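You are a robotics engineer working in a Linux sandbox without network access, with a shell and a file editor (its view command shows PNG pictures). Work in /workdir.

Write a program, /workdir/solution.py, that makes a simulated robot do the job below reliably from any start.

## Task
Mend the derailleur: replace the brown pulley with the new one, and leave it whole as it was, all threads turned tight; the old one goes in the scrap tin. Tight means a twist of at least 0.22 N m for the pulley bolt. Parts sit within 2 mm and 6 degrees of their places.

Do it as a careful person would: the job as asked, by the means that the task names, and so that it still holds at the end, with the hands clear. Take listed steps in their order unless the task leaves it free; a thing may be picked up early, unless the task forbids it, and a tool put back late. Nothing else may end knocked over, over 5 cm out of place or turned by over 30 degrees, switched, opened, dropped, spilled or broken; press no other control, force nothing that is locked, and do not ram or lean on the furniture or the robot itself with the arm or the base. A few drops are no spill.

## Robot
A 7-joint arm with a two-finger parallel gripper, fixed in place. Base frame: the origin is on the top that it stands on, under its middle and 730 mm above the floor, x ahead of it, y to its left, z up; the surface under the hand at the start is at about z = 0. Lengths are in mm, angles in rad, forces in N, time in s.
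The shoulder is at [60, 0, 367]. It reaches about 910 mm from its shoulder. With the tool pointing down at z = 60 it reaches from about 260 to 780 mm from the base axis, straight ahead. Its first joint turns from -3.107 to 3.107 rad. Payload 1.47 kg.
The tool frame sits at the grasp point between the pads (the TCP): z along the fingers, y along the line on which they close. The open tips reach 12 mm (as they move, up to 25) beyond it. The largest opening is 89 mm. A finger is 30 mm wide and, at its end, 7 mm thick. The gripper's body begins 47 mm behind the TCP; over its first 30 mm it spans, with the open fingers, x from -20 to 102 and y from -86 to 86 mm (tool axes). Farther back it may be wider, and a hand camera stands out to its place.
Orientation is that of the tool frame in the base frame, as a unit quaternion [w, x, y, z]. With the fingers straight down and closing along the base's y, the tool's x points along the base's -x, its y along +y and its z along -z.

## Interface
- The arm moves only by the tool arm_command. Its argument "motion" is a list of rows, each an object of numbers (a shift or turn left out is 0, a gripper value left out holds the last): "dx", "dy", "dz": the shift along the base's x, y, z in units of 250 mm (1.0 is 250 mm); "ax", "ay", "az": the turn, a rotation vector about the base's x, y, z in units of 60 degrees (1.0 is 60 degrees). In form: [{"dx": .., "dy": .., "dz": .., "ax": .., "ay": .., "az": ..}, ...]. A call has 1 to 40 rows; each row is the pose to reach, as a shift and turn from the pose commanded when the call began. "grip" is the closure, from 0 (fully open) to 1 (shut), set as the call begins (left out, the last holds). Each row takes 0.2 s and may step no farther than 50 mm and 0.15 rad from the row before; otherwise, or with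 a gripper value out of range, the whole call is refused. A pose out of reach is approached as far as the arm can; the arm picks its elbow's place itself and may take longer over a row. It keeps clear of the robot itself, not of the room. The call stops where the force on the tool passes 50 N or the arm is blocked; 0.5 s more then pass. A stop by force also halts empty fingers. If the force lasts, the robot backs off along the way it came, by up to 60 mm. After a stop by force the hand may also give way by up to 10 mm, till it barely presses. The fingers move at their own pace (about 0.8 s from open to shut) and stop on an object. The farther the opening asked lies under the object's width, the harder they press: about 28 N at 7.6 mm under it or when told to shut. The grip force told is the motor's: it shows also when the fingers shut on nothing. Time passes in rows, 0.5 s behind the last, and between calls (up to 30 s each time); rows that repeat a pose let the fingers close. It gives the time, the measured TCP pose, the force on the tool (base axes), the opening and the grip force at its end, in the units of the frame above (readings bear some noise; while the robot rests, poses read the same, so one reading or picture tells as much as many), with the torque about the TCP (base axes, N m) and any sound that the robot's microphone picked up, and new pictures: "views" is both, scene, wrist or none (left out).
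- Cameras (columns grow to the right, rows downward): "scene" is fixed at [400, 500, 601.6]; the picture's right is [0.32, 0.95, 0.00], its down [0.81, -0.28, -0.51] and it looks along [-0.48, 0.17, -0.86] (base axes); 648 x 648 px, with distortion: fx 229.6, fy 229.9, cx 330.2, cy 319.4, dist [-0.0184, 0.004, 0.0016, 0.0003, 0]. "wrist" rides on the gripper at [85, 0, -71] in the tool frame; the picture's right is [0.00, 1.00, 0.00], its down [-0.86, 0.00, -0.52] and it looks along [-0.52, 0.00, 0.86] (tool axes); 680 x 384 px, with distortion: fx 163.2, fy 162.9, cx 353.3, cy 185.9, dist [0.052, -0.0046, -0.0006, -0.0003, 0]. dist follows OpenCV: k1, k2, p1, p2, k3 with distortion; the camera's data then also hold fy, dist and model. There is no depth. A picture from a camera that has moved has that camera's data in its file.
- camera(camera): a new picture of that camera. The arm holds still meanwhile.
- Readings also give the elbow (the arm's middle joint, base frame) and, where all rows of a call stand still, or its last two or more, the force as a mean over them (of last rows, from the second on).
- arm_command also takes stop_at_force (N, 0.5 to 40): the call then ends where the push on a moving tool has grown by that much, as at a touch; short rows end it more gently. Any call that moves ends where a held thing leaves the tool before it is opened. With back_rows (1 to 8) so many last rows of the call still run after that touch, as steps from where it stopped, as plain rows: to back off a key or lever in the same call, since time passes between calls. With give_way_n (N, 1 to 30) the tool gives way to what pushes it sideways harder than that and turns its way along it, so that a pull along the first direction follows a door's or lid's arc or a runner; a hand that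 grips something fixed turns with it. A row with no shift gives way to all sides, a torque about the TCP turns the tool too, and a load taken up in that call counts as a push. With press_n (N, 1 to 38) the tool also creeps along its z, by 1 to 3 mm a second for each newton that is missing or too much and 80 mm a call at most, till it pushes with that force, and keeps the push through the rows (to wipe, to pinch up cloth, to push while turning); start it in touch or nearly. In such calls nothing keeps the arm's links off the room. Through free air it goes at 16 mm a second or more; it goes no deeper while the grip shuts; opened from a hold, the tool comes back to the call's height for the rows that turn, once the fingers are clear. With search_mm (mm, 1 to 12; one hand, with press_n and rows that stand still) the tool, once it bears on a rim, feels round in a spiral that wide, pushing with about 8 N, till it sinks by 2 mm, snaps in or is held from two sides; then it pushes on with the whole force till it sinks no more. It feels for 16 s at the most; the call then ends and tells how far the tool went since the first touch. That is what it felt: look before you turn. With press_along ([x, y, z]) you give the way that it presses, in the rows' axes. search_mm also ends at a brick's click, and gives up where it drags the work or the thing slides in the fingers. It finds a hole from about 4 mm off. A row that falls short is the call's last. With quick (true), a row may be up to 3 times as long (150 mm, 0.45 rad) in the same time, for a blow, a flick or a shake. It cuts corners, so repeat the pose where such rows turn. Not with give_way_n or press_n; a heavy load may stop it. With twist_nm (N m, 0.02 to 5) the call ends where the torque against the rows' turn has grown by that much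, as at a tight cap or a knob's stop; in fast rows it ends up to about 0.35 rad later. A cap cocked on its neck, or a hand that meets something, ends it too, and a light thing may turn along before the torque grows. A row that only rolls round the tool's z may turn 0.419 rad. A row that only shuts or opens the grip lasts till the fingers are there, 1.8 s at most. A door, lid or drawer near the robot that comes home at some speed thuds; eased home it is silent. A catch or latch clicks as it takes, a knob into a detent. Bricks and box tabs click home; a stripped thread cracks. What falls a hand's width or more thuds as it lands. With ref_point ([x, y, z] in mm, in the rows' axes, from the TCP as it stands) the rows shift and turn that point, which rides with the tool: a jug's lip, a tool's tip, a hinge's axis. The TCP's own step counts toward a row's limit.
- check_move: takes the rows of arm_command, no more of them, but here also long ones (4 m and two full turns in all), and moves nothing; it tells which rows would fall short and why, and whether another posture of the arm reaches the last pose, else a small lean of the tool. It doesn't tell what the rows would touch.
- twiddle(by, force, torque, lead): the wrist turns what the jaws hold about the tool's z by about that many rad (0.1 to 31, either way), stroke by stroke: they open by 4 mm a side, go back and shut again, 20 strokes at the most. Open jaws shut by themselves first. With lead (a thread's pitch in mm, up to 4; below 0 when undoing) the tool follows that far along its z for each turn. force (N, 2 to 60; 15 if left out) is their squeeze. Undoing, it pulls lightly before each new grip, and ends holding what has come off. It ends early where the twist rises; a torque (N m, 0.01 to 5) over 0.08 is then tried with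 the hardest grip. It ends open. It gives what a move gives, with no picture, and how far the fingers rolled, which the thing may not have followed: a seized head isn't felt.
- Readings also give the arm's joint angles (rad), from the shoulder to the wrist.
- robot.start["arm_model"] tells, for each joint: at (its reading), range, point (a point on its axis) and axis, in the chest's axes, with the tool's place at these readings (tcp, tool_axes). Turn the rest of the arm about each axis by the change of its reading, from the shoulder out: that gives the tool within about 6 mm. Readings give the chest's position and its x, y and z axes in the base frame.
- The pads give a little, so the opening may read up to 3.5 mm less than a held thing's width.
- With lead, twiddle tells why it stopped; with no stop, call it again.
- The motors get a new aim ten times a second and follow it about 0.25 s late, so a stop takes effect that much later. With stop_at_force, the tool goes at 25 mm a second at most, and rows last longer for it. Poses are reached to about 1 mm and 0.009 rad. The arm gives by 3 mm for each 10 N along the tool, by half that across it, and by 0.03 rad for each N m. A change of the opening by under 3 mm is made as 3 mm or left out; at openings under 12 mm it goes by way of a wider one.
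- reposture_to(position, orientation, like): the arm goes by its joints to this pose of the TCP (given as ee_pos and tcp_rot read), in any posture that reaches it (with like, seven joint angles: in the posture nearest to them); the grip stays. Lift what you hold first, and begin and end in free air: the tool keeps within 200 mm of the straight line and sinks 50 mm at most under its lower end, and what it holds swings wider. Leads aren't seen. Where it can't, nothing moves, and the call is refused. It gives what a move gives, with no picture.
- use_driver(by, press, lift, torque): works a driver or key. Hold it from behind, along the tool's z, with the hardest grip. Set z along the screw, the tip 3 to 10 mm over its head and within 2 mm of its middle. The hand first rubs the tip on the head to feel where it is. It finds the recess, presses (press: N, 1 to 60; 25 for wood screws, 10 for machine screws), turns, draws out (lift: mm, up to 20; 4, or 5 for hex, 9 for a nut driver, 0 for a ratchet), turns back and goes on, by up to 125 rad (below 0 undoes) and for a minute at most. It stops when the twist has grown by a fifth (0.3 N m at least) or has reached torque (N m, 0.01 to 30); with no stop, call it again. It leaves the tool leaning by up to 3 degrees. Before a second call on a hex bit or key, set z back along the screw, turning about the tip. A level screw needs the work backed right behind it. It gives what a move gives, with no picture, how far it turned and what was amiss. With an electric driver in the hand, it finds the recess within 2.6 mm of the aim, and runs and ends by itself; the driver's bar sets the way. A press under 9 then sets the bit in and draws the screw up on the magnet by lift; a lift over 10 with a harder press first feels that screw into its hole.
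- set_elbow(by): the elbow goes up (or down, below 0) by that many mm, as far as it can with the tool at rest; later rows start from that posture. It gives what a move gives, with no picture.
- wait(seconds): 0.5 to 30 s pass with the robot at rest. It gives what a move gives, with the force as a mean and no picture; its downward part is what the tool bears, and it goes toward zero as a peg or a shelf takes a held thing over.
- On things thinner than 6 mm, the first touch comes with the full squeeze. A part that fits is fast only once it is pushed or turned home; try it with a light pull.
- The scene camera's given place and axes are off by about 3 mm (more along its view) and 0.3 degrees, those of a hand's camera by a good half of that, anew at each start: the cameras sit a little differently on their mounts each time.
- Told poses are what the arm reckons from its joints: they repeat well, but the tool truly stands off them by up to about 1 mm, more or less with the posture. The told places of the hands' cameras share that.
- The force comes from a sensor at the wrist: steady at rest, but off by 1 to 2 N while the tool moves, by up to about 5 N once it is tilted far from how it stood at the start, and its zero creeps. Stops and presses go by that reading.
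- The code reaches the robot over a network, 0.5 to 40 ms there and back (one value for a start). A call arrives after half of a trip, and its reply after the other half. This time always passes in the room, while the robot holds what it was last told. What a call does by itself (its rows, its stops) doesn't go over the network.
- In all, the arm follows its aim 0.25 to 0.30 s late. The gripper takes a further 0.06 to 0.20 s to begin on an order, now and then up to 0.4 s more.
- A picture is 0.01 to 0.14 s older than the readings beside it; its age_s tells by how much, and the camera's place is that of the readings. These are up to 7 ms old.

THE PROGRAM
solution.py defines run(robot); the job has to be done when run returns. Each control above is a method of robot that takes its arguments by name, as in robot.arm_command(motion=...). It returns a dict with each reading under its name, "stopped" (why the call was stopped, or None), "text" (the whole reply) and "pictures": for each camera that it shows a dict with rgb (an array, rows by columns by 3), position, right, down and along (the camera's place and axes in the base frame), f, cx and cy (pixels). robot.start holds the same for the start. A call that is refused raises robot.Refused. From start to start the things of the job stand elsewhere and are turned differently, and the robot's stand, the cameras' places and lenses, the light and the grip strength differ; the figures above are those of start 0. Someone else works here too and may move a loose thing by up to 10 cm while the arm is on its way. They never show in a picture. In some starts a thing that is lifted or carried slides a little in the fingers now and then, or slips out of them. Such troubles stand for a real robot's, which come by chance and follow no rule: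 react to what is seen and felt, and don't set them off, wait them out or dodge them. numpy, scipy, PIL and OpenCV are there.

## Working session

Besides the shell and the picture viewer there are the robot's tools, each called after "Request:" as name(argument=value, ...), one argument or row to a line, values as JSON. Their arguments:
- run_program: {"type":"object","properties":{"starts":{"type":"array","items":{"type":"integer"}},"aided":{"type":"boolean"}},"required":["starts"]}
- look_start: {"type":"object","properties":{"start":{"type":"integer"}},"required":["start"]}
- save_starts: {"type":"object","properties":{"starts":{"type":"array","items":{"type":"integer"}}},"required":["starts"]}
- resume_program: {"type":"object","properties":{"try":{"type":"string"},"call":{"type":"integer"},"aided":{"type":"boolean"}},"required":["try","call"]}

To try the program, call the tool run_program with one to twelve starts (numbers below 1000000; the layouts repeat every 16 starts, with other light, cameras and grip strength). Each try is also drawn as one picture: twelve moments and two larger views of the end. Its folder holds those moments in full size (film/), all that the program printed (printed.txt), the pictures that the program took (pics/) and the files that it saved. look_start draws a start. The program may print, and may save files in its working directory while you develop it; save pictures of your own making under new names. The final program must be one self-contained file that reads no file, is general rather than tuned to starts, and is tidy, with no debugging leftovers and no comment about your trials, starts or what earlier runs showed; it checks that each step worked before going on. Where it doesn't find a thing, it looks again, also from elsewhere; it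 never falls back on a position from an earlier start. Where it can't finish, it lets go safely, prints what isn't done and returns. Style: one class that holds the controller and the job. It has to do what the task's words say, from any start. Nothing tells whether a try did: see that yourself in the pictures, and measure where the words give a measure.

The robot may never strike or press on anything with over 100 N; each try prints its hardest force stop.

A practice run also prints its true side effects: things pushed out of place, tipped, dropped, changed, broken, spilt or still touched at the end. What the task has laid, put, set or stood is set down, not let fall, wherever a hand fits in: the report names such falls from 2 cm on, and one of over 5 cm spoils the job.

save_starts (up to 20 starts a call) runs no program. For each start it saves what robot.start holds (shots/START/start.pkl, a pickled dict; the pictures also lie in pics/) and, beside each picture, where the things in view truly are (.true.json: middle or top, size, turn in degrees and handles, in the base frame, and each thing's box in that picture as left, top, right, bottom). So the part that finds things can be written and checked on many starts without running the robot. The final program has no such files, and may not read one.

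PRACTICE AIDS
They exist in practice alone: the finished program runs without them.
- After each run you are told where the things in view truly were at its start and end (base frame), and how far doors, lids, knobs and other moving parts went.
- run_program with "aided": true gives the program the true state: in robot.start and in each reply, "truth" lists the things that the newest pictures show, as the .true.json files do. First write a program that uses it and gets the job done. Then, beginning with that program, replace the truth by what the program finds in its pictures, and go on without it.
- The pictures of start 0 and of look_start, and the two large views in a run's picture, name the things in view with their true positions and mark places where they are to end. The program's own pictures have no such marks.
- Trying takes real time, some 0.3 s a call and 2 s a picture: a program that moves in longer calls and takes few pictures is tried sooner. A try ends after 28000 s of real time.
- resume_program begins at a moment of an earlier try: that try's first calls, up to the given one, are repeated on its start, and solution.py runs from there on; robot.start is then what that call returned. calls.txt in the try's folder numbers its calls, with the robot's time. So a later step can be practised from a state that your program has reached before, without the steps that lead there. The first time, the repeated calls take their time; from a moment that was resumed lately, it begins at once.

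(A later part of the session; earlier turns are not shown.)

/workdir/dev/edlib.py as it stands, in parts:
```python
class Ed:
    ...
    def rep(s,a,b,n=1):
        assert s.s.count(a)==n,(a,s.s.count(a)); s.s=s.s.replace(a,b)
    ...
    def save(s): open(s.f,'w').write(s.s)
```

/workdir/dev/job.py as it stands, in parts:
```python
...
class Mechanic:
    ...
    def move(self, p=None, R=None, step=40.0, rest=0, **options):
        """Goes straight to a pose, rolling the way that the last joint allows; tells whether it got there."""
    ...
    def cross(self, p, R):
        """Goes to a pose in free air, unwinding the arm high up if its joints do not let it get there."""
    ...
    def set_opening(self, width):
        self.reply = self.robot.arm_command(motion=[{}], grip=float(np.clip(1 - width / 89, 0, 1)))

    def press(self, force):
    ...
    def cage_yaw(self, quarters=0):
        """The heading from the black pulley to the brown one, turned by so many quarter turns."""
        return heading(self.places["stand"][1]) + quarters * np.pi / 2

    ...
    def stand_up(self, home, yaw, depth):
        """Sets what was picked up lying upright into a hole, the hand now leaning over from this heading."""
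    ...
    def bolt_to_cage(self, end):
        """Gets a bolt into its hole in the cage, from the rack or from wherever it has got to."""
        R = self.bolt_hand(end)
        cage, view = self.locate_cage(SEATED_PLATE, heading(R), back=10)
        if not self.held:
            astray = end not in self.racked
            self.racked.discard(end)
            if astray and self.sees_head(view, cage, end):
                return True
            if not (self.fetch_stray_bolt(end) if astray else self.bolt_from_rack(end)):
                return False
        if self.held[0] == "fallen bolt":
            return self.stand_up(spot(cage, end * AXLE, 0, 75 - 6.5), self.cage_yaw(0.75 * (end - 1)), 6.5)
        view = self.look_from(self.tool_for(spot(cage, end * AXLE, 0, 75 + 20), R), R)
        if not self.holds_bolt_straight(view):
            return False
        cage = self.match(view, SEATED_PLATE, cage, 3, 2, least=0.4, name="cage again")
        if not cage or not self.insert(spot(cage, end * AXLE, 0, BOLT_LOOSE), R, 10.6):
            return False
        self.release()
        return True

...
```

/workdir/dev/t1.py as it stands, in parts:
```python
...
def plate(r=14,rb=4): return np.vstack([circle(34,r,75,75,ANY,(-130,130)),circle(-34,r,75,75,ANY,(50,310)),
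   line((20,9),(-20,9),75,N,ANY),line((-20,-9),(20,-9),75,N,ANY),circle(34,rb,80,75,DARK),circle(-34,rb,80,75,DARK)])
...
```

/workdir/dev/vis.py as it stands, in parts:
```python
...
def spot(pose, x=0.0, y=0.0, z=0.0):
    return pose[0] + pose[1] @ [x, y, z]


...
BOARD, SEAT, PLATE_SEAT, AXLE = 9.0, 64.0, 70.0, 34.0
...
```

```bash
cd /workdir; sed -n 500,692p dev/job.py
```

```text
        return self.grip_fallen(name, (np.r_[lying[0][:2], BOARD], lying[1]), R, behind, -15)

    def lay_bolt_down(self):
        """Takes a bolt that stands on its head by the shank and lets it keel over on the bare board."""
        standing, axes = self.places["upturned bolt"], self.places["stand"][1]
        place = self.bare_board(40 * axes[:, 0], 26, ((-70, -95),)) - 31 * axes[:, 0]
        R = leaning(self.cage_yaw(-1), *(spot(standing, z=z) for z in (35, 150)))
        if not self.grip_fallen("upturned bolt", standing, R, (0, 12.5, 4.2), -10):
            return False
        R = down(self.cage_yaw()) @ turn(rad(55) * Y)
        self.travel(self.tool_for(place + 50 * Z, R), R)
        self.set_down(place + 14 * Z, R)
        self.release(20)
        self.places["fallen bolt"] = place + 14 * axes[:, 0], axes @ turn(np.pi * Z)
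        return True

    def stand_up(self, home, yaw, depth):
        """Sets what was picked up lying upright into a hole, the hand now leaning over from this heading."""
        R = turn(yaw * Z) @ self.held[1][1].T
        self.travel(self.tool_for(home + (depth + 16) * Z, R), R)
        self.log("joints", self.reply["joint angles"])
        if not self.insert(home, R, depth):
            return False
        self.release(21)
        self.move(self.aim[0] + 150 * Z)
        self.cross(self.aim[0], down(self.cage_yaw()))
        return True

    # The key.

    def take_key(self):
        if "key" not in self.places:
            self.insist(self.recover_key)
        yaw = nearest(heading(self.places["key"][1]), np.pi, self.cage_yaw())
        key, first = self.locate("key", yaw - np.pi / 2, back=20)
        block = self.places.get("block")
        if not block or norm((block[0] - key[0])[:2]) > 5:
            block = self.match(first, BLOCK, (key[0] * [1, 1, 0], self.places["stand"][1]), 3.5, 44, name="block")
        if not block:
            return False
        self.places["block"] = block
        self.set_opening(40)
        second = self.look_from(key[0] + 125 * Z, down(yaw))
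        if not self.match(second, HANDLE, key, 3, 2, name="key again"):
            return False
        key = refine([first, second], HANDLE, key, (5, 5, 0.5, 0, 0, 0.1))[0]
        handle = spot(key, z=81)
        up = unit(handle - spot(block, z=28.5))
        across = unit(np.cross(up, down(nearest(heading(key[1]), np.pi, yaw))[:, 0]))
        R = np.column_stack([np.cross(across, up), across, up])
        self.log("key lean", up, handle)
        self.move(handle + 40 * up, R @ down(0))
        if not self.grasp("key", (handle - 81 * up, R), handle - 3 * up, R @ down(0), 16):
            return False
        del self.places["key"]
        self.move(handle + 36 * up, step=10)
        self.rise()
        return True

    def inspect_key(self, view, with_tip=True):
        """Measures how far the key has slid down in the fingers and, before a plain ground, where its tip is."""
        tip, R = self.held_pose(view["tool"])
        slides = np.arange(-8, 30, 0.5)
        ends = [silhouette(view, HANDLE_END, (tip - slide * R[:, 2], R))[0] for slide in slides]
        yellow = sample(view["log"], project(view, ends)).mean(1) @ [0, 1, -1]
        slide = slides[np.nonzero(yellow > 0.6 * yellow.max())[0][-1]]
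        pose = refine([view], HANDLE_END, (tip - slide * R[:, 2], R), (0, 0, 3, 0, 0, 0), (2, 1.5))[0]
        score, seen = search(view, KEY_TIP, pose[0], 4, [heading(R)])[0]
        if with_tip and score > 0.85:
            seen = refine([view], KEY_TIP, seen, (2, 2, 0, 0, 0, 0))[0][0]
            pose = seen, turn(np.cross(R[:, 2], unit(spot(pose, z=81) - seen))) @ R
        self.log("inspect key", score, slide)
        self.note_hold("key", pose, view["tool"], self.held[2])

    def return_key(self):
        if not self.held:
            self.insist(self.take_key)
        block, view = self.locate("block", self.cage_yaw(), back=45, side=45)
        self.inspect_key(view)
        R = turn(self.cage_yaw() * Z) @ self.held[1][1].T
        view = self.look_from(self.tool_for(spot(block, z=44 + 16), R), R)
        self.inspect_key(view, with_tip=False)
        block = self.match(view, np.vstack([BLOCK] + [circle(0, 3, 44, 44, DARK)] * 3), block, 3, 2, name="block again")
        if not block or not self.insert(spot(block, z=13), R, 31):
            return False
        self.places["key"], self.places["block"] = self.held_pose(self.tool), block
        self.release(24)
        self.rise()
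        return True

    def recover_key(self):
        """Gets a key that has slipped out of the fingers back into its block, unless it fell in there."""
        block, view = self.locate("block", self.cage_yaw(-1), back=20)
        key = spot(block, z=13), self.places["stand"][1]
        if not self.held:
            standing = self.match(view, HANDLE, key, 8, 30, least=0.7, name="key in block")
            if standing:
                self.places["key"] = standing
                return True
            self.survey("fallen key")
            if not self.pick_fallen("fallen key"):
                return False
        if not self.stand_up(key[0], self.cage_yaw(1), 31):
            return False
        self.places["key"] = key
        return True

    def screw_key_on(self, head, R):
        """Dabs the key round a bolt's head, rolling it clockwise, till a light twist shows that it has taken."""
        rows = [{"az": -k / 20} for k in range(1, 31)]
        centre, dab, top = head, 0, head[2] - 1.3
        for _ in range(18):
            p = self.tool_for(spot((centre, down(2.4 * dab)), 0.75 * np.sqrt(dab)), R)
            self.move(p + 3.5 * Z, R, stop_at_force=8)
            top = max(top, head[2] + self.creep(p[2] - 5) - p[2])
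            stopped = self.call("arm_command", motion=rows, press_n=4, press_along=[0, 0, -1], twist_nm=0.12,
                                ref_point=(R @ self.held[1][0]).tolist())
            self.check_hold()
            tip = self.held_pose(self.tool)[0]
            self.log("seat", dab, top - head[2], (tip - head) @ R, np.degrees(wrap(heading(self.tool[1]) - heading(R))), self.reply["force"], self.reply["moment"][2], (stopped or "")[:60])
            if stopped:
                return True
            centre, dab = (np.r_[tip[:2], head[2]], 0) if tip[2] < top - 1.7 else (centre, dab + 1)
            self.move(self.aim[0] + 9 * Z, step=4)
        return False

    def seat_key(self, end):
        if not self.held:
            self.insist(self.take_key)
        cage, view = self.locate_cage(SEATED_PLATE, self.cage_yaw(-1), back=20, side=-150)
        self.inspect_key(view)
        if self.overhang() > 94:
            self.insist(self.return_key)
            return False
        R = down(self.cage_yaw(-2 / 3))
        view = self.look_from(self.tool_for(spot(cage, end * AXLE, 0, HEAD_TOP + 14), R), R)
        self.inspect_key(view, with_tip=False)
        cage = self.match(view, SEATED_PLATE, cage, 4, 2, least=0.4, name="cage again")
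        return bool(cage) and self.screw_key_on(spot(cage, end * AXLE, 0, HEAD_TOP), R)

    def roll_key(self, angle):
        """Rolls the seated key about its tip and gives the twist against it."""
        (p, R), tip, spin = self.aim, self.held_pose(self.aim)[0], turn(angle * Z)
        self.move(tip + spin @ (p - tip), spin @ R, rest=1)
        return -np.sign(angle) * self.reply["moment"][2]

    def leave_bolt(self):
        self.log("leave", self.reply["force"], self.reply["moment"])
        self.move(self.aim[0] - 18 * self.aim[1][:, 2], step=6)
        self.rise()
        self.call("set_elbow", by=200)

    def loosen(self, end):
        """Rolls the seated key back till the wrist has felt the bolt give."""
        twists = [0.0]
        if self.seat_key(end):
            self.press(6)
            while len(twists) < 20 and (max(twists) < 0.12 or max(twists[-3:]) > 0.07):
                twists.append(self.roll_key(rad(6)))
            self.log("twists", twists)
            self.roll_key(rad(-6))
        self.leave_bolt()
        return max(twists) >= 0.12 and twists[-1] <= 0.07

    def tighten(self, end):
        """Rolls the seated key on till the wrist feels a tight bolt, then eases off."""
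        twists = [0.0]
        if self.seat_key(end):
            self.press(6)
            while len(twists) < 35 and twists[-1] < TIGHT:
                twists.append(self.roll_key(rad(-1.5)))
            self.log("twists", twists)
            self.roll_key(rad(7))
        self.leave_bolt()
        return twists[-1] >= TIGHT

    # The bolts.

    def rack_hole(self, rack, end):
        """Where the rack's hole for the bolt of this end of the cage lies along the rack."""
        return 20.0 * end * np.sign(rack[1][:, 0] @ self.places["stand"][1][:, 0])

    def bolt_hand(self, end):
        rack = self.places["rack"]
        points = spot(self.places["stand"], end * AXLE), spot(rack, self.rack_hole(rack, end))
        return leaning(self.cage_yaw(-1), *(p + z * Z for p in points for z in (40, 150)))

    def pinch_bolt(self, base, R, height):
        """Shuts the fingers on a standing bolt's head with their tips this high above its lower end."""
        p = base + (height + max(0, 15 * abs(R[2, 0]) - 1.2)) * Z - finger_reach(8) * R[:, 2]
        self.set_opening(18)
        self.travel(p + 11 * Z, R)
        return self.grasp("bolt", (base, turn(heading(R) * Z)), p, R, 8)
```

```bash
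cd /workdir; ls runs/051_start115 runs/052_start115; sed -n 265,345p runs/051_start115/calls.txt | cut -c1-200
```

```text
runs/051_start115:
calls.txt
film
film.png
pics
printed.txt
solution.py

runs/052_start115:
calls.txt
film
film.png
log.txt
pics
printed.txt
solution.py
states.pkl
views.pkl
265 625.1 s arm_command
266 626.1 s arm_command
267 629.9 s arm_command
268 630.8 s arm_command
269 632.0 s arm_command
270 633.3 s arm_command
271 634.9 s arm_command
272 635.4 s arm_command
273 637.6 s arm_command
274 639.3 s arm_command
275 640.4 s arm_command
276 641.3 s arm_command
277 642.3 s arm_command
278 646.3 s arm_command
279 647.5 s arm_command
280 648.6 s arm_command
281 650.0 s arm_command
282 651.1 s arm_command
283 652.1 s arm_command
284 653.1 s arm_command
285 654.0 s arm_command
286 657.8 s arm_command
287 658.8 s arm_command
288 659.7 s arm_command
289 660.9 s arm_command
290 662.8 s arm_command
291 664.6 s arm_command
292 665.5 s arm_command
293 666.5 s arm_command
294 667.5 s arm_command
295 672.1 s arm_command
296 673.1 s arm_command
297 674.6 s arm_command
298 675.6 s arm_command
299 676.6 s arm_command
300 677.5 s arm_command
301 678.6 s arm_command
302 680.1 s arm_command
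303 684.2 s arm_command
304 690.1 s arm_command
305 690.9 s arm_command
306 692.0 s arm_command
307 693.3 s arm_command
308 696.1 s arm_command
309 699.3 s arm_command
310 701.2 s arm_command
311 703.0 s arm_command
312 703.8 s arm_command
313 704.9 s arm_command
314 706.2 s arm_command
315 707.3 s arm_command
316 708.3 s arm_command
317 709.5 s arm_command
318 710.4 s arm_command
319 711.7 s arm_command
320 714.0 s arm_command
321 718.0 s arm_command
322 724.1 s arm_command
323 724.9 s arm_command
324 726.0 s arm_command
325 727.3 s arm_command
326 730.2 s arm_command
327 731.9 s arm_command
328 732.9 s arm_command
329 737.7 s arm_command
330 738.5 s arm_command
331 739.2 s arm_command
332 741.4 s arm_command
333 743.5 s arm_command
334 746.5 s arm_command
335 747.7 s arm_command
336 748.6 s arm_command
337 749.9 s arm_command
338 750.6 s arm_command
339 752.1 s arm_command
340 753.1 s arm_command
341 754.2 s arm_command
342 803.2 s twiddle
343 806.1 s arm_command
344 864.0 s twiddle
345 866.9 s arm_command
```

```bash
cd /workdir; python3 dev/final.py dev/solution_final_c.py | tail -3; cat > solution.py <<'EOF'
def run(robot):
    print(robot.start["text"][:1500])
EOF
```

```text
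unused in search {'score'}
1296 lines
```

Request:
resume_program(
  try="051_start115",
  call=322,
)

```text
start 115: the program ran to its end; ended at 724 s after 0 calls; force stops 0; side effects: wmend board is still touched; picture: runs/053_start115/film.png
truly, at the start (base frame, mm): black pulley middle [268.0, 524.0, 68.0], turned 135.0 degrees; new pulley middle [194.0, 739.0, 23.0], turned 135.0 degrees; cage plate middle [244.0, 548.0, 77.0], turned 135.0 degrees; pulley bolt middle [268.0, 524.0, 70.0], turned 135.0 degrees; scrap tin top [456.0, 449.0, 13.0], turned 135.0 degrees; scrap tin middle [456.0, 449.0, 21.0], turned 135.0 degrees; derailleur leaflet middle [135.0, 270.0, 133.0], turned 130.0 degrees; clamped derailleur middle [249.0, 518.0, 38.0], turned 135.0 degrees
truly, at the end (base frame, mm): black pulley middle [268.0, 524.0, 68.0], turned 134.0 degrees; new pulley middle [220.0, 573.0, 68.0], turned 135.0 degrees; cage plate middle [245.0, 549.0, 77.0], turned 135.0 degrees; pulley bolt middle [344.0, 648.0, 19.0], turned 74.0 degrees; pulley bolt middle [378.0, 549.0, 12.0], turned -162.0 degrees; brown pulley middle [456.0, 450.0, 17.0], turned 36.0 degrees; scrap tin top [456.0, 449.0, 13.0], turned 135.0 degrees; scrap tin middle [456.0, 449.0, 21.0], turned 135.0 degrees; repair board middle [272.0, 577.0, 22.0], turned 135.0 degrees; clamped derailleur middle [249.0, 518.0, 38.0], turned 135.0 degrees; tee handle hex key middle [83.0, 668.0, 58.0], turned 135.0 degrees; derailleur leaflet middle [135.0, 270.0, 133.0], turned 130.0 degrees
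t: 724.1
ee_pos: [391.5, 536.1, 35.3]
tcp_rot: [-0.429, 0.329, 0.824, 0.171]
force: [0.8, 0.9, 0.8]
moment: [-0.12, 0.06, 0.14]
width: 16.0
finger_force: 0.0
joint angles: [0.293, 1.29, 0.663, 1.361, 0.394, 0.86, -2.091]
elbow: [331.0, 115.0, 409.1]
joints allow a turn about the tool's z of: [5.411, -1.571]
chest position: [-0.2, 0.1, 367.0]
chest axes: [[1.0, 0.0, 0.0], [0.0, 1.0, 0.0], [0.0, 0.0, 1.0]]
stopped in row 27: the force on the tool changed by as much as was asked; the commanded pose now lies on the row's line, as far along as the tool got
```

Request:
resume_program(
  try="051_start115",
  call=328,
)

```text
start 115: the program ran to its end; ended at 733 s after 0 calls; force stops 0; side effects: wm bolt1 is still touched; picture: runs/054_start115/film.png
truly, at the start (base frame, mm): black pulley middle [268.0, 524.0, 68.0], turned 135.0 degrees; new pulley middle [194.0, 739.0, 23.0], turned 135.0 degrees; cage plate middle [244.0, 548.0, 77.0], turned 135.0 degrees; pulley bolt middle [268.0, 524.0, 70.0], turned 135.0 degrees; scrap tin top [456.0, 449.0, 13.0], turned 135.0 degrees; scrap tin middle [456.0, 449.0, 21.0], turned 135.0 degrees; derailleur leaflet middle [135.0, 270.0, 133.0], turned 130.0 degrees; clamped derailleur middle [249.0, 518.0, 38.0], turned 135.0 degrees
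truly, at the end (base frame, mm): black pulley middle [268.0, 524.0, 68.0], turned 134.0 degrees; new pulley middle [220.0, 573.0, 68.0], turned 135.0 degrees; cage plate middle [245.0, 549.0, 77.0], turned 135.0 degrees; pulley bolt middle [344.0, 648.0, 19.0], turned 74.0 degrees; pulley bolt middle [222.0, 572.0, 88.0], turned 150.0 degrees; brown pulley middle [456.0, 450.0, 17.0], turned 36.0 degrees; scrap tin top [456.0, 449.0, 13.0], turned 135.0 degrees; repair board middle [272.0, 577.0, 22.0], turned 135.0 degrees; clamped derailleur middle [249.0, 518.0, 38.0], turned 135.0 degrees; tee handle hex key middle [83.0, 668.0, 58.0], turned 135.0 degrees; scrap tin middle [456.0, 449.0, 21.0], turned 135.0 degrees; derailleur leaflet middle [135.0, 270.0, 133.0], turned 130.0 degrees
t: 732.9
ee_pos: [207.3, 587.4, 109.1]
tcp_rot: [0.211, 0.376, 0.898, -0.088]
force: [0.5, -0.9, -0.4]
moment: [0.05, 0.04, -0.01]
width: 8.2
finger_force: 27.7
joint angles: [1.407, 0.981, 0.075, 1.196, -0.433, 1.3, -0.702]
elbow: [100.0, 270.0, 487.1]
joints allow a turn about the tool's z of: [4.189, -2.443]
chest position: [-0.2, 0.1, 367.0]
chest axes: [[1.0, 0.0, 0.0], [0.0, 1.0, 0.0], [0.0, 0.0, 1.0]]
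```

Request:
resume_program(
  try="051_start115",
  call=341,
)

```text
start 115: the program ran to its end; ended at 753 s after 0 calls; force stops 0; side effects: wm bolt1 is still touched; picture: runs/055_start115/film.png
truly, at the start (base frame, mm): black pulley middle [268.0, 524.0, 68.0], turned 135.0 degrees; new pulley middle [194.0, 739.0, 23.0], turned 135.0 degrees; cage plate middle [244.0, 548.0, 77.0], turned 135.0 degrees; pulley bolt middle [268.0, 524.0, 70.0], turned 135.0 degrees; scrap tin top [456.0, 449.0, 13.0], turned 135.0 degrees; scrap tin middle [456.0, 449.0, 21.0], turned 135.0 degrees; derailleur leaflet middle [135.0, 270.0, 133.0], turned 130.0 degrees; clamped derailleur middle [249.0, 518.0, 38.0], turned 135.0 degrees
truly, at the end (base frame, mm): black pulley middle [269.0, 524.0, 68.0], turned 134.0 degrees; new pulley middle [220.0, 572.0, 68.0], turned 137.0 degrees; cage plate middle [245.0, 549.0, 78.0], turned 138.0 degrees; pulley bolt middle [220.0, 572.0, 74.0], turned 143.0 degrees; brown pulley middle [456.0, 450.0, 17.0], turned 36.0 degrees; scrap tin top [456.0, 449.0, 13.0], turned 135.0 degrees; clamped derailleur middle [249.0, 518.0, 38.0], turned 135.0 degrees; repair board middle [272.0, 577.0, 22.0], turned 135.0 degrees; tee handle hex key middle [83.0, 668.0, 58.0], turned 135.0 degrees; scrap tin middle [456.0, 449.0, 21.0], turned 135.0 degrees; derailleur leaflet middle [135.0, 270.0, 133.0], turned 130.0 degrees
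t: 753.3
ee_pos: [220.1, 571.2, 103.1]
tcp_rot: [-0.003, 0.926, 0.378, -0.003]
force: [-1.4, 2.1, -0.2]
mean force: [-0.53, 1.37, -0.32]
moment: [0.08, 0.14, -0.02]
width: 8.2
finger_force: 28.3
joint angles: [1.33, 0.714, -0.038, 1.702, 0.051, 0.726, 0.487]
elbow: [117.0, 223.9, 553.9]
joints allow a turn about the tool's z of: [2.967, -4.014]
chest position: [-0.2, 0.1, 367.0]
chest axes: [[1.0, 0.0, 0.0], [0.0, 1.0, 0.0], [0.0, 0.0, 1.0]]
```

```bash
cd /workdir; sed -n 341,420p runs/051_start115/calls.txt | paste - - - - ; ls runs/051_start115/pics | grep png | tr '\n' ' '; cat runs/051_start115/printed.txt
```

```text
341 754.2 s arm_command	342 803.2 s twiddle	343 806.1 s arm_command	344 864.0 s twiddle
345 866.9 s arm_command	346 867.9 s arm_command	347 869.4 s arm_command	348 870.3 s set_elbow
349 872.2 s arm_command	350 873.0 s arm_command	351 874.4 s arm_command	352 876.2 s arm_command
353 877.9 s arm_command	354 878.8 s arm_command	355 879.6 s arm_command	356 880.5 s arm_command
357 881.5 s arm_command	358 882.7 s arm_command	359 883.6 s arm_command	360 884.9 s arm_command
361 885.8 s arm_command	362 889.6 s arm_command	363 890.6 s arm_command	364 891.7 s arm_command
365 892.5 s arm_command	366 893.8 s arm_command	367 895.1 s arm_command	368 896.5 s arm_command
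369 897.7 s arm_command	370 898.7 s arm_command	371 899.9 s arm_command	372 906.0 s arm_command
373 906.7 s arm_command	374 907.9 s arm_command	375 908.6 s arm_command	376 909.7 s arm_command
377 910.7 s arm_command	378 912.0 s arm_command	379 913.6 s arm_command	380 915.9 s arm_command
381 916.9 s arm_command	382 918.0 s arm_command	383 967.2 s twiddle	384 970.0 s arm_command
385 1028.8 s twiddle	386 1029.9 s arm_command	387 1031.2 s arm_command	388 1032.0 s arm_command
389 1032.8 s set_elbow	390 1034.0 s arm_command	391 1034.7 s arm_command	392 1036.2 s arm_command
393 1038.0 s arm_command	394 1038.7 s arm_command	395 1039.5 s arm_command	396 1041.4 s arm_command
397 1042.4 s arm_command	398 1043.9 s arm_command	399 1046.8 s arm_command	400 1047.8 s arm_command
401 1048.7 s arm_command	402 1051.0 s arm_command	403 1052.4 s arm_command	404 1053.7 s arm_command
405 1054.7 s arm_command	406 1057.6 s arm_command	407 1058.6 s arm_command	408 1060.1 s arm_command
409 1061.4 s arm_command	410 1062.4 s arm_command	411 1063.4 s arm_command	412 1065.8 s arm_command
413 1072.4 s arm_command	414 1073.5 s arm_command	415 1076.6 s arm_command	416 1078.6 s arm_command
417 1085.2 s arm_command	418 1086.3 s arm_command	419 1089.4 s arm_command	420 1091.4 s arm_command
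000_scene.png 000_wrist.png 005_wrist.png 009_wrist.png 012_wrist.png 017_wrist.png 021_wrist.png 023_wrist.png 026_wrist.png 030_wrist.png 039_wrist.png 042_wrist.png 065_wrist.png 069_wrist.png 092_wrist.png 097_wrist.png 110_wrist.png 112_wrist.png 129_wrist.png 151_wrist.png 153_wrist.png 169_wrist.png 177_wrist.png 179_wrist.png 183_wrist.png 190_wrist.png 198_wrist.png 200_wrist.png 204_wrist.png 212_wrist.png 219_wrist.png 221_wrist.png 225_wrist.png 233_wrist.png 253_wrist.png 255_wrist.png 259_wrist.png 266_wrist.png 299_wrist.png 301_wrist.png 309_wrist.png 311_wrist.png 313_wrist.png 321_wrist.png 330_wrist.png 332_wrist.png 334_wrist.png 336_wrist.png 338_wrist.png 355_wrist.png 357_wrist.png 376_wrist.png 399_wrist.png 401_wrist.png 412_wrist.png 420_wrist.png 442_wrist.png 445_wrist.png 452_wrist.png 455_wrist.png 484_wrist.png 487_wrist.png 508_wrist.png 512_wrist.png Trying again: the bolt slipped out of the fingers
The pulley is replaced and both bolts are tight.
```

Request:
resume_program(
  try="051_start115",
  call=344,
)

```text
start 115: the program ran to its end; ended at 807 s after 0 calls; force stops 0; side effects: wm bolt1 is still touched; picture: runs/056_start115/film.png
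truly, at the start (base frame, mm): black pulley middle [268.0, 524.0, 68.0], turned 135.0 degrees; new pulley middle [194.0, 739.0, 23.0], turned 135.0 degrees; cage plate middle [244.0, 548.0, 77.0], turned 135.0 degrees; pulley bolt middle [268.0, 524.0, 70.0], turned 135.0 degrees; scrap tin top [456.0, 449.0, 13.0], turned 135.0 degrees; scrap tin middle [456.0, 449.0, 21.0], turned 135.0 degrees; derailleur leaflet middle [135.0, 270.0, 133.0], turned 130.0 degrees; clamped derailleur middle [249.0, 518.0, 38.0], turned 135.0 degrees
truly, at the end (base frame, mm): black pulley middle [269.0, 524.0, 68.0], turned 134.0 degrees; new pulley middle [220.0, 572.0, 68.0], turned 137.0 degrees; cage plate middle [246.0, 550.0, 78.0], turned 137.0 degrees; pulley bolt middle [344.0, 648.0, 19.0], turned 74.0 degrees; brown pulley middle [456.0, 450.0, 17.0], turned 36.0 degrees; scrap tin top [456.0, 449.0, 13.0], turned 135.0 degrees; clamped derailleur middle [249.0, 518.0, 38.0], turned 135.0 degrees; repair board middle [272.0, 577.0, 22.0], turned 135.0 degrees; tee handle hex key middle [83.0, 668.0, 58.0], turned 135.0 degrees; scrap tin middle [456.0, 449.0, 21.0], turned 135.0 degrees; derailleur leaflet middle [135.0, 270.0, 133.0], turned 130.0 degrees
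t: 807.0
ee_pos: [220.6, 571.9, 105.9]
tcp_rot: [0.003, 0.927, 0.376, 0.0]
force: [0.4, -0.1, 0.5]
mean force: [0.94, -0.34, 1.52]
moment: [0.02, 0.07, -0.01]
width: 0.0
finger_force: 20.5
joint angles: [1.152, 0.721, 0.169, 1.688, -0.171, 0.75, 0.635]
elbow: [146.0, 215.9, 552.9]
chest position: [-0.2, 0.1, 367.0]
chest axes: [[1.0, 0.0, 0.0], [0.0, 1.0, 0.0], [0.0, 0.0, 1.0]]
fingers rolled: 0.0
strokes: 0
stopped: the grip shut on nothing
```

```bash
cd /workdir; cp dev/solution_final_c.py solution.py; wc -l solution.py; ls runs | tail -5; for r in 051 055 056; do echo $r; sed -n 326,345p runs/${r}_start115/calls.txt | awk '{printf "%s:%s ", $1, $2}'; echo; done; tail -1 runs/051_start115/calls.txt
```

```text
1296 solution.py
052_start115
053_start115
054_start115
055_start115
056_start115
051
326:730.2 327:731.9 328:732.9 329:737.7 330:738.5 331:739.2 332:741.4 333:743.5 334:746.5 335:747.7 336:748.6 337:749.9 338:750.6 339:752.1 340:753.1 341:754.2 342:803.2 343:806.1 344:864.0 345:866.9 
055
326:730.2 327:731.9 328:732.9 329:737.7 330:738.5 331:739.6 332:741.1 333:742.6 334:745.6 335:746.7 336:747.7 337:748.9 338:749.7 339:751.1 340:752.1 341:753.3 
056
326:730.2 327:731.9 328:732.9 329:737.7 330:738.5 331:739.2 332:741.4 333:743.5 334:746.5 335:747.7 336:748.6 337:749.9 338:750.6 339:752.1 340:753.1 341:753.3 342:802.6 343:805.4 344:807.0 
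473 1161.7 s arm_command
```

```bash
cd /workdir; cat > solution.py <<'EOF'
def run(robot):
    print(robot.start["text"][:1500])
EOF
```

```text
(no output)
```

Request:
resume_program(
  try="051_start115",
  call=331,
)

```text
start 115: the program ran to its end; ended at 740 s after 0 calls; force stops 0; side effects: none; picture: runs/057_start115/film.png
truly, at the start (base frame, mm): black pulley middle [268.0, 524.0, 68.0], turned 135.0 degrees; new pulley middle [194.0, 739.0, 23.0], turned 135.0 degrees; cage plate middle [244.0, 548.0, 77.0], turned 135.0 degrees; pulley bolt middle [268.0, 524.0, 70.0], turned 135.0 degrees; scrap tin top [456.0, 449.0, 13.0], turned 135.0 degrees; scrap tin middle [456.0, 449.0, 21.0], turned 135.0 degrees; derailleur leaflet middle [135.0, 270.0, 133.0], turned 130.0 degrees; clamped derailleur middle [249.0, 518.0, 38.0], turned 135.0 degrees
truly, at the end (base frame, mm): black pulley middle [269.0, 524.0, 68.0], turned 134.0 degrees; new pulley middle [220.0, 572.0, 68.0], turned 137.0 degrees; cage plate middle [245.0, 549.0, 78.0], turned 138.0 degrees; pulley bolt middle [344.0, 648.0, 19.0], turned 74.0 degrees; pulley bolt middle [220.0, 572.0, 74.0], turned 143.0 degrees; brown pulley middle [456.0, 450.0, 17.0], turned 36.0 degrees; scrap tin top [456.0, 449.0, 13.0], turned 135.0 degrees; repair board middle [272.0, 577.0, 22.0], turned 135.0 degrees; clamped derailleur middle [249.0, 518.0, 38.0], turned 135.0 degrees; tee handle hex key middle [83.0, 668.0, 58.0], turned 135.0 degrees; scrap tin middle [456.0, 449.0, 21.0], turned 135.0 degrees; derailleur leaflet middle [135.0, 270.0, 133.0], turned 130.0 degrees
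t: 739.6
ee_pos: [207.0, 587.9, 97.8]
tcp_rot: [0.211, 0.377, 0.898, -0.088]
force: [0.4, -1.0, -0.2]
mean force: [0.33, -0.96, 0.12]
moment: [0.08, 0.03, 0.01]
width: 29.2
finger_force: 0.1
joint angles: [1.408, 1.004, 0.075, 1.189, -0.435, 1.286, -0.695]
elbow: [101.0, 271.9, 479.9]
joints allow a turn about the tool's z of: [4.189, -2.443]
chest position: [-0.2, 0.1, 367.0]
chest axes: [[1.0, 0.0, 0.0], [0.0, 1.0, 0.0], [0.0, 0.0, 1.0]]
```

Request:
resume_program(
  try="051_start115",
  call=332,
)

```text
start 115: the program ran to its end; ended at 741 s after 0 calls; force stops 0; side effects: none; picture: runs/058_start115/film.png
truly, at the start (base frame, mm): black pulley middle [268.0, 524.0, 68.0], turned 135.0 degrees; new pulley middle [194.0, 739.0, 23.0], turned 135.0 degrees; cage plate middle [244.0, 548.0, 77.0], turned 135.0 degrees; pulley bolt middle [268.0, 524.0, 70.0], turned 135.0 degrees; scrap tin top [456.0, 449.0, 13.0], turned 135.0 degrees; scrap tin middle [456.0, 449.0, 21.0], turned 135.0 degrees; derailleur leaflet middle [135.0, 270.0, 133.0], turned 130.0 degrees; clamped derailleur middle [249.0, 518.0, 38.0], turned 135.0 degrees
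truly, at the end (base frame, mm): black pulley middle [269.0, 524.0, 68.0], turned 134.0 degrees; new pulley middle [220.0, 572.0, 68.0], turned 137.0 degrees; cage plate middle [245.0, 549.0, 78.0], turned 138.0 degrees; pulley bolt middle [344.0, 648.0, 19.0], turned 74.0 degrees; pulley bolt middle [220.0, 572.0, 74.0], turned 143.0 degrees; brown pulley middle [456.0, 450.0, 17.0], turned 36.0 degrees; scrap tin top [456.0, 449.0, 13.0], turned 135.0 degrees; tee handle hex key middle [83.0, 668.0, 58.0], turned 135.0 degrees; clamped derailleur middle [249.0, 518.0, 38.0], turned 135.0 degrees; repair board middle [272.0, 577.0, 22.0], turned 135.0 degrees; derailleur leaflet middle [135.0, 270.0, 133.0], turned 130.0 degrees; scrap tin middle [456.0, 449.0, 21.0], turned 135.0 degrees
t: 741.1
ee_pos: [206.9, 588.0, 248.6]
tcp_rot: [0.21, 0.376, 0.898, -0.087]
force: [0.7, -1.0, -0.5]
moment: [0.07, 0.07, -0.01]
width: 29.2
finger_force: 0.0
joint angles: [1.408, 0.812, 0.099, 1.091, -0.415, 1.559, -0.789]
elbow: [95.0, 246.0, 531.1]
joints allow a turn about the tool's z of: [4.189, -2.443]
chest position: [-0.2, 0.1, 367.0]
chest axes: [[1.0, 0.0, 0.0], [0.0, 1.0, 0.0], [0.0, 0.0, 1.0]]
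```

Request:
resume_program(
  try="051_start115",
  call=329,
)

```text
start 115: the program ran to its end; ended at 738 s after 0 calls; force stops 0; side effects: wm cage is still touched; wm bolt1 is still touched; picture: runs/059_start115/film.png
truly, at the start (base frame, mm): black pulley middle [268.0, 524.0, 68.0], turned 135.0 degrees; new pulley middle [194.0, 739.0, 23.0], turned 135.0 degrees; cage plate middle [244.0, 548.0, 77.0], turned 135.0 degrees; pulley bolt middle [268.0, 524.0, 70.0], turned 135.0 degrees; scrap tin top [456.0, 449.0, 13.0], turned 135.0 degrees; scrap tin middle [456.0, 449.0, 21.0], turned 135.0 degrees; derailleur leaflet middle [135.0, 270.0, 133.0], turned 130.0 degrees; clamped derailleur middle [249.0, 518.0, 38.0], turned 135.0 degrees
truly, at the end (base frame, mm): black pulley middle [269.0, 524.0, 68.0], turned 134.0 degrees; new pulley middle [220.0, 572.0, 68.0], turned 137.0 degrees; cage plate middle [244.0, 549.0, 80.0], turned 135.0 degrees; pulley bolt middle [344.0, 648.0, 19.0], turned 74.0 degrees; pulley bolt middle [221.0, 572.0, 77.0], turned 150.0 degrees; brown pulley middle [456.0, 450.0, 17.0], turned 36.0 degrees; scrap tin top [456.0, 449.0, 13.0], turned 135.0 degrees; repair board middle [272.0, 577.0, 22.0], turned 135.0 degrees; clamped derailleur middle [249.0, 518.0, 38.0], turned 135.0 degrees; tee handle hex key middle [83.0, 668.0, 58.0], turned 135.0 degrees; scrap tin middle [456.0, 449.0, 21.0], turned 135.0 degrees; derailleur leaflet middle [135.0, 270.0, 133.0], turned 130.0 degrees
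t: 737.7
ee_pos: [207.0, 588.0, 97.8]
tcp_rot: [0.211, 0.376, 0.898, -0.088]
force: [-0.3, -0.9, 1.3]
moment: [0.07, 0.03, 0.01]
width: 8.2
finger_force: 27.7
joint angles: [1.408, 1.004, 0.075, 1.189, -0.435, 1.285, -0.695]
elbow: [101.0, 272.0, 480.1]
joints allow a turn about the tool's z of: [4.189, -2.443]
chest position: [-0.2, 0.1, 367.0]
chest axes: [[1.0, 0.0, 0.0], [0.0, 1.0, 0.0], [0.0, 0.0, 1.0]]
```

```bash
cd /workdir; cp dev/solution_final_c.py solution.py; for r in runs/05[789]_start115; do echo $r; sed -n 326,345p $r/calls.txt | awk '{printf "%s:%s ", $1, $2}'; echo; done
```

```text
runs/057_start115
326:730.2 327:731.9 328:732.9 329:737.7 330:738.5 331:739.6 
runs/058_start115
326:730.2 327:731.9 328:732.9 329:737.7 330:738.5 331:739.6 332:741.1 
runs/059_start115
326:730.2 327:731.9 328:732.9 329:737.7 
```

```bash
cd /workdir; grep -H "dab fallen bolt" runs/*/log.txt runs/*/printed.txt | cut -c1-150; sed -n 1,75p dev/vis.py | grep -n -E "^(AXLE|BOARD|SEAT|PLATE|BOLT|HEAD|PITCH|TOOTH|[A-Z_, ]+ =)" ; grep -n -E "^[A-Z_, ]+ =" dev/vis.py | cut -c1-170
```

```text
runs/034_start62/log.txt:323/86 dab fallen bolt [-0.67 -0.48] [-0.67 -0.08 -0.92] [0.20 -0.20 0.60]
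runs/034_start64/log.txt:232/49 dab fallen bolt [-0.32 -0.26] [-0.32 0.24 -1.71] [0.10 0.80 1.70]
runs/035_start64/log.txt:150/23 dab fallen bolt [0.22 -0.17] [-0.28 0.23 -0.84] [-0.10 0.90 0.50]
runs/036_start62/log.txt:141/23 dab fallen bolt [-0.05 -0.34] [-0.35 0.06 -1.38] [0.00 0.00 1.50]
runs/037_start79/log.txt:368/65 dab fallen bolt [0.34 0.17] [-0.26 -0.13 -1.98] [-0.30 -0.10 0.50]
runs/037_start84/log.txt:314/52 dab fallen bolt [-0.23 -0.50] [-0.43 0.80 -0.78] [-1.30 0.90 1.90]
runs/043_start92/log.txt:86/17 dab fallen bolt [-0.13 0.15 -0.81] [-0.20 0.30 1.90]
runs/044_start92/log.txt:119/25 dab fallen bolt [-0.44 0.53 -1.35] [-0.10 0.50 1.50]
runs/045_start92/log.txt:170/35 dab fallen bolt [-0.27 0.11 -1.25] [-0.30 0.40 1.80]
runs/047_start92/log.txt:489/114 dab fallen bolt [0.17 0.27 -1.88] [-0.30 0.40 1.40]
runs/048_start92/log.txt:94/23 dab fallen bolt [-0.47 0.25 -1.94] [-0.30 0.40 0.90]
runs/049_start92/log.txt:127/25 dab fallen bolt [-0.28 0.10 -1.64] [-0.10 0.20 0.50]
runs/052_start115/log.txt:99/23 dab fallen bolt [-0.36 0.24 -0.95] [-0.60 -1.30 1.50]
5:X, Y, Z = np.eye(3)
52:ANY, DARK = np.zeros(3), np.full(3, -0.58)
53:BLUE, RED, GREEN = np.array([-0.75, 0, 0.75]), np.array([0.75, -0.75, 0]), np.array([-0.45, 0.85, -0.4])
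54:YELLOW, BROWN = np.array([0.45, 0.35, -0.8]), np.array([0.75, 0, -0.75])
5:X, Y, Z = np.eye(3)
52:ANY, DARK = np.zeros(3), np.full(3, -0.58)
53:BLUE, RED, GREEN = np.array([-0.75, 0, 0.75]), np.array([0.75, -0.75, 0]), np.array([-0.45, 0.85, -0.4])
54:YELLOW, BROWN = np.array([0.45, 0.35, -0.8]), np.array([0.75, 0, -0.75])
106:TOOTH = 2 * np.pi / 11
107:BOARD, SEAT, PLATE_SEAT, AXLE = 9.0, 64.0, 70.0, 34.0
108:BOLT_TIGHT, BOLT_LOOSE, HEAD_TOP, PITCH = 61.0, 64.4, 80.0, 0.8
109:STAND = rectangle(-115, 65, -40, 75, 19, 15, BLUE)
110:PLATE_RIM = np.vstack([circle(AXLE, 14, 5, 5, ANY, (-130, 130)), circle(-AXLE, 14, 5, 5, ANY, (50, 310)),
112:PLATE = np.vstack([PLATE_RIM] + [circle(x, 2.3, 5, 5, DARK) for x in (AXLE, -AXLE)] * 2)
113:HEAD = circle(0, 4, 19, 14, DARK)
114:UPTURNED_HEAD = circle(0, 4, 5, 0.5, DARK)
115:SEATED_PLATE = shifted(PLATE_RIM, z=PLATE_SEAT)
116:CAGE = np.vstack([SEATED_PLATE, shifted(HEAD, AXLE, BOLT_TIGHT), shifted(HEAD, -AXLE, BOLT_TIGHT)])
117:EMPTY_SEAT = circle(AXLE, 17, SEAT, SEAT - 1, -BLUE, (-140, 140))
118:HUBS = np.vstack([circle(AXLE, 8, 71.8, 71, -RED), circle(-AXLE, 8, 71.8, 71.8, -DARK)])
119:NEW_PULLEY = np.vstack([teeth(RED), circle(0, 8, 7.8, 6, -RED)])
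120:OLD_PULLEY = np.vstack([teeth(BROWN), circle(0, 8, 7.8, 6, -BROWN)])
121:HANDLE = rounded(rectangle(-30, 30, -4, 4, 86, 76, YELLOW, 1), 4)
122:FALLEN_KEY = np.vstack([rounded(rectangle(-5, 5, -30, 30, 12, 4, YELLOW, 1), 4),
124:FALLEN_BOLT = np.vstack([line((-2, -4), (2, -4), 4.3, 4.3, DARK), line((2, 4), (-2, 4), 4.3, 4.3, DARK),
127:BLOCK = rectangle(-20, 20, -20, 20, 43.5, 12, BROWN)
128:RACK = rectangle(-39.6, 39.6, -13.6, 13.6, 19, 12, BROWN)
129:TIN = rectangle(-54.5, 54.5, -42.5, 42.5, 24.5, 4.5, GREEN, 10)
130:HELD_BOLT = np.vstack([flanks(2.1, 2, 8)] + [circle(0, 3.6, 19, 19, DARK, (125, 235))] * 2)
131:HELD_PLATE = circle(AXLE, 14, 5, 5, ANY, (-130, 130))
132:HANDLE_END = rounded(line((30, -4), (30, 4), 86, 76, ANY), 4)
133:KEY_TIP = np.vstack([flanks(2.1, 1, 9), circle(0, 2.1, 0, 0, DARK, (-50, 50))])
```

```bash
cd /workdir; cat dev/resume.py; echo ----; cat dev/rk.sh; echo ----; cat dev/debug.py; echo ----; cat dev/build.sh; echo ---; cat dev/exp_skip.py; echo; sed -n '/crept/,$p' runs/052_start115/log.txt | cut -c1-170 | head -40
```

```text
import sys,pickle,glob,re
d=glob.glob('/workdir/runs/%s*'%sys.argv[1])[0]
S=pickle.load(open(d+'/states.pkl','rb'))
k,call,blob=[x for x in S if x[0]==int(sys.argv[2])][0]
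t=float(re.search(r'=== STEP %d .* t (\S+)'%k,open(d+'/log.txt').read())[1])
call=min((l.split() for l in open(d+'/calls.txt') if l[0].isdigit()),key=lambda w:abs(float(w[1])-t))[0]
s=open('/workdir/solution.py').read().replace('_RESUME = None','_RESUME = %r'%blob)
open('/workdir/solution.py','w').write(s); print('call',call)
----
for d in runs/$1_*; do echo "== $d"; sed -n '/dropped/,$p' $d/log.txt | grep -v "STOP arm_command stopped in row [0-9]*: the force\|match\|survey\|hold\|inspect\|bare\|key lean\|grasp key\|^  \|SOUND" | cut -c1-125 | awk '/dab/{n++; l=$0; next} n{print n" dabs: "l; n=0} {print} END{if(n)print n" dabs: "l}' | head -${N:-26}; done
----


import pickle, traceback
_out = open("log.txt", "w")
_views = []
_count = [0]
_truth = [None]


def _fmt(w):
    if isinstance(w, (float, np.floating)):
        return "%.2f" % w
    if isinstance(w, (np.ndarray, list, tuple)):
        try:
            return "[" + " ".join("%.2f" % x if abs(x) < 10 else "%.1f" % x for x in np.ravel(w)) + "]"
        except Exception:
            pass
    return str(w)


def _log(self, *words):
    print("%d/%d" % (_count[0], len(_views) - 1), *map(_fmt, words), file=_out, flush=True)


Mechanic.log = _log
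_make_view = make_view


def make_view(picture, tool, mount):
    _views.append(dict(pic=picture, tool=tool, mount=mount, call=_count[0], truth=_truth[0]))
    return _make_view(picture, tool, mount)


class _Spy:
    def __init__(self, robot):
        self._robot, self.start, self.Refused = robot, robot.start, robot.Refused

    def __getattr__(self, name):
        def call(**kw):
            _count[0] += 1
            r = getattr(self._robot, name)(**kw)
            _truth[0] = r.get("truth")
            if r.get("stopped") and name not in ("use_driver", "twiddle"):
                _log(None, "   STOP", name, r["stopped"].split(";")[0][:70], r.get("ee_pos"), r.get("force"), r.get("width"))
            extra = [l for l in r["text"].split("\n") if "sound" in l or "heard" in l]
            if extra:
                _log(None, "   SOUND", *extra)
            return r
        return call


_states = []
_RESUME = None  # RESUME


_steps, _insist, _work = Mechanic.steps, Mechanic.insist, Mechanic.work


def _logged_steps(self):
    first, steps = 0, _steps(self)
    if _RESUME:
        first, state = pickle.loads(_RESUME)
        self.__dict__.update(state)

    def logged(k, step, *arguments):
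        seen = []

        def call():
            if not seen:
                seen.append(1)
                _states.append((k, _count[0], pickle.dumps((k, {a: b for a, b in self.__dict__.items() if a not in ("robot", "reply")}))))
                self.log("=== STEP", k, step.__name__, arguments, "t", self.reply["t"])
            done = step(*arguments)
            if done and k == len(steps) - 1:
                self.log("=== END t", self.reply["t"])
            return done
        call.__name__ = step.__name__
        return call
    return [(s[0], logged(k, *s[1:])) for k, s in enumerate(steps) if k >= first]


Mechanic.steps = _logged_steps
_run = run


def run(robot):
    try:
        _run(_Spy(robot))
    except Exception:
        traceback.print_exc(file=_out)
        print(traceback.format_exc()[-300:])
    _out.flush()
    pickle.dump(_views, open("views.pkl", "wb"))
    pickle.dump(_states, open("states.pkl", "wb"))
----
cd /workdir; cat dev/vis.py dev/job.py dev/debug.py > solution.py; python3 -m py_compile solution.py
---


_steps3 = Mechanic.steps
Mechanic.steps = lambda self: [_steps3(self)[k] for k in _KEEP]

74/21 crept 8 0 [0.22 0.40 0.80] [1.38 1.20 -0.28 1.05 0.33 0.93 0.20]
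76/21 grasp fallen bolt [0.30 0.00 -0.20] 8.20 [0.60 -0.50 -0.20] 27.40
76/21    hold fallen bolt [15.6 -0.15 24.6] [0.01 81.4 0.07]
88/23 match fallen bolt 0.99 [383.7 543.1] [0.40 -0.51] 1.69
88/23 fallen [383.7 543.1 9.18] 136.24 [-0.72 -0.78 0.00]
92/23    STOP arm_command stopped in row 27: the force on the tool changed by as much as was ask [391.6 535.2 35.5] [0.50 0.40 0.80] 16.00
92/23 crept 8 -15 [-0.02 -0.35 0.03] [0.43 1.21 0.45 1.34 0.67 0.94 -2.22]
94/23 grasp fallen bolt [0.00 0.10 -0.40] 8.20 [0.80 0.70 0.10] 27.80
94/23    hold fallen bolt [-4.79 0.20 37.0] [-0.00 26.8 -0.01]
97/23 joints [1.53 0.97 -0.13 1.19 -0.27 1.29 -0.79]
99/23 dab fallen bolt [-0.36 0.24 -0.95] [-0.60 -1.30 1.50]
```

```bash
cd /workdir; grep -h " feel " runs/050_start10[0-3]/log.txt | cut -c1-90 | head -12; cat dev/edlib.py; cat dev/exp_drop.py; cat dev/mkdrop.sh; diff <(sed -n '/_KEEP/,$p' runs/052_start115/solution.py) /dev/null | head
```

```text
219/37 feel [303.8 488.6 72.0] 71.79 [-1.30 -2.90 6.30]
225/37 feel [255.6 536.6 72.0] 71.99 [-1.00 -2.90 5.70]
255/43 feel [255.8 537.0 75.0] 74.59 [-0.50 -1.80 5.50]
261/43 feel [303.6 488.7 75.0] 74.39 [-0.70 -1.30 4.00]
301/47 feel [255.2 537.1 83.0] 79.69 [-0.10 -1.30 4.30]
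341/51 feel [303.8 489.0 83.0] 79.89 [-0.50 -1.60 4.20]
235/33 feel [337.0 381.5 72.0] 71.99 [-0.80 0.30 4.10]
241/33 feel [290.5 431.1 72.0] 71.89 [-0.30 -1.40 5.00]
267/37 feel [289.9 431.0 75.0] 74.69 [-0.30 -1.00 4.60]
273/37 feel [338.4 383.3 75.0] 74.69 [-0.30 -1.10 3.90]
313/41 feel [289.1 432.2 83.0] 79.89 [0.50 -0.90 3.50]
354/45 feel [337.9 384.6 83.0] 80.19 [0.30 -0.80 3.70]
class Ed:
    def __init__(s,f): s.f=f; s.s=open(f).read()
    def rep(s,a,b,n=1):
        assert s.s.count(a)==n,(a,s.s.count(a)); s.s=s.s.replace(a,b)
    def cut(s,a,b,new):
        i=s.s.index(a); j=s.s.index(b,i) if b else len(s.s); s.s=s.s[:i]+new+s.s[j:]
    def save(s): open(s.f,'w').write(s.s)


_cross, _steps2 = Mechanic.cross, Mechanic.steps


def _dropping_cross(self, p, R):
    if self.held and _PLAN and _PLAN[0][0] == self.held[0]:
        share = _PLAN.pop(0)[1]
        a = self.aim[0]
        self.move(a + share * (p - a), R if share > 0.5 else None)
        self.log("=== dropped", self.held[0], share)
        self.move(self.aim[0] + 25 * unit(p - a) * (0 < share < 1), step=8, grip=1 - (self.held[2] + 10) / 89)
        self.set_opening(self.held[2] + 10)
        self.set_opening(0)
        self.check_hold()
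    _cross(self, p, R)


Mechanic.cross = _dropping_cross
Mechanic.steps = lambda self: _steps2(self)[:_COUNT]
cd /workdir; sh dev/build.sh; python3 dev/resume.py $1 $2; cat dev/exp_drop.py >> solution.py; echo "_COUNT, _PLAN = $3, $4" >> solution.py
1,2d0
< Mechanic.steps = lambda self: [_steps3(self)[k] for k in _KEEP]
< _KEEP=[0,10]
```

```bash
cd /workdir; cat runs/0[345]*/log.txt | grep "STOP" | sed -E 's/^[0-9]+\/[0-9]+ +//; s/\[.*//; s/row [0-9]+/row N/; s/[0-9]+(\.[0-9]+)?/#/g' | sort | uniq -c | sort -rn | head -20
```

```text
    326 STOP arm_command stopped in row N: the force on the tool changed by as much as was ask 
    141 STOP arm_command stopped in row N: the force on the tool changed by as much as was aske 
    119 STOP arm_command stopped in row N: the torque grew by the amount asked 
     10 STOP arm_command stopped in row N: the held thing left the tool 
      5 STOP arm_command stopped in row N: the force on the tool passed its limit at # N (the  
```

```bash
cd /workdir; grep -H "passed its limit" runs/0[345]*/log.txt | cut -c1-190; cp dev/job.py dev/job_v9a.py; cd dev; python3 - <<'EOF'
from edlib import Ed
e = Ed('job.py')
e.rep('''        self.reply = self.robot.arm_command(motion=[{}], grip=float(np.clip(1 - width / 89, 0, 1)))
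''', '''        """Moves the fingers, once more if a jolt has halted them."""
        for _ in range(2):
            self.reply = self.robot.arm_command(motion=[{}], grip=float(np.clip(1 - width / 89, 0, 1)))
            if not self.reply["stopped"]:
                break
            self.aim, self.landings = self.tool, 0
''')
e.rep('''            return self.stand_up(spot(cage, end * AXLE, 0, 75 - 6.5), self.cage_yaw(0.75 * (end - 1)), 6.5)
''', '''            # Any deeper, and the leaning fingertips would tip the loose plate.
            return self.stand_up(spot(cage, end * AXLE, 0, 75 - 4), self.cage_yaw(0.75 * (end - 1)), 4)
''')
e.rep('''        self.move(self.aim[0] + 150 * Z)
        self.cross(''', '''        self.move(self.aim[0] + 20 * Z, step=10, stop_at_force=8)
        self.move(self.aim[0] + 130 * Z)
        self.cross(''')
e.save()
EOF
cd ..; sh dev/mkdrop.sh 050_start97 10 14 '[("bolt",0.25),("bolt",0.3)]'; tail -2 solution.py | cut -c1-100
```

```text
runs/039_start72/log.txt:101/29    STOP arm_command stopped in row 2: the force on the tool passed its limit at 50 N (the  [247.8 473.3 84.7] [-2.10 -0.40 1.40] 62.30
runs/039_start72/log.txt:198/59    STOP arm_command stopped in row 1: the force on the tool passed its limit at 50 N (the  [246.6 474.6 68.5] [-4.80 -3.10 0.70] 62.30
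runs/039_start72/log.txt:239/72    STOP arm_command stopped in row 2: the force on the tool passed its limit at 50 N (the  [247.8 473.2 84.8] [-0.90 -1.30 1.50] 61.60
runs/039_start72/log.txt:293/89    STOP arm_command stopped in row 2: the force on the tool passed its limit at 50 N (the  [248.0 472.3 84.6] [-1.60 -1.30 -0.50] 61.20
runs/039_start72/log.txt:335/102    STOP arm_command stopped in row 2: the force on the tool passed its limit at 50 N (the  [247.5 473.0 84.3] [-1.90 -0.90 0.60] 61.20
call 249
Mechanic.steps = lambda self: _steps2(self)[:_COUNT]
_COUNT, _PLAN = 14, [("bolt",0.25),("bolt",0.3)]
```

```bash
cd /workdir/dev; python3 - <<'EOF'
from edlib import Ed
e = Ed('job.py')
e.rep('''        self.move(self.aim[0] + 20 * Z, step=10, stop_at_force=8)
        self.move(self.aim[0] + 130 * Z)
''', '''        self.move(self.aim[0] + 150 * Z)
''')
e.save()
EOF
cd ..; sh dev/mkdrop.sh 050_start97 10 14 '[("bolt",0.25),("bolt",0.3)]'
```

```text
call 249
```

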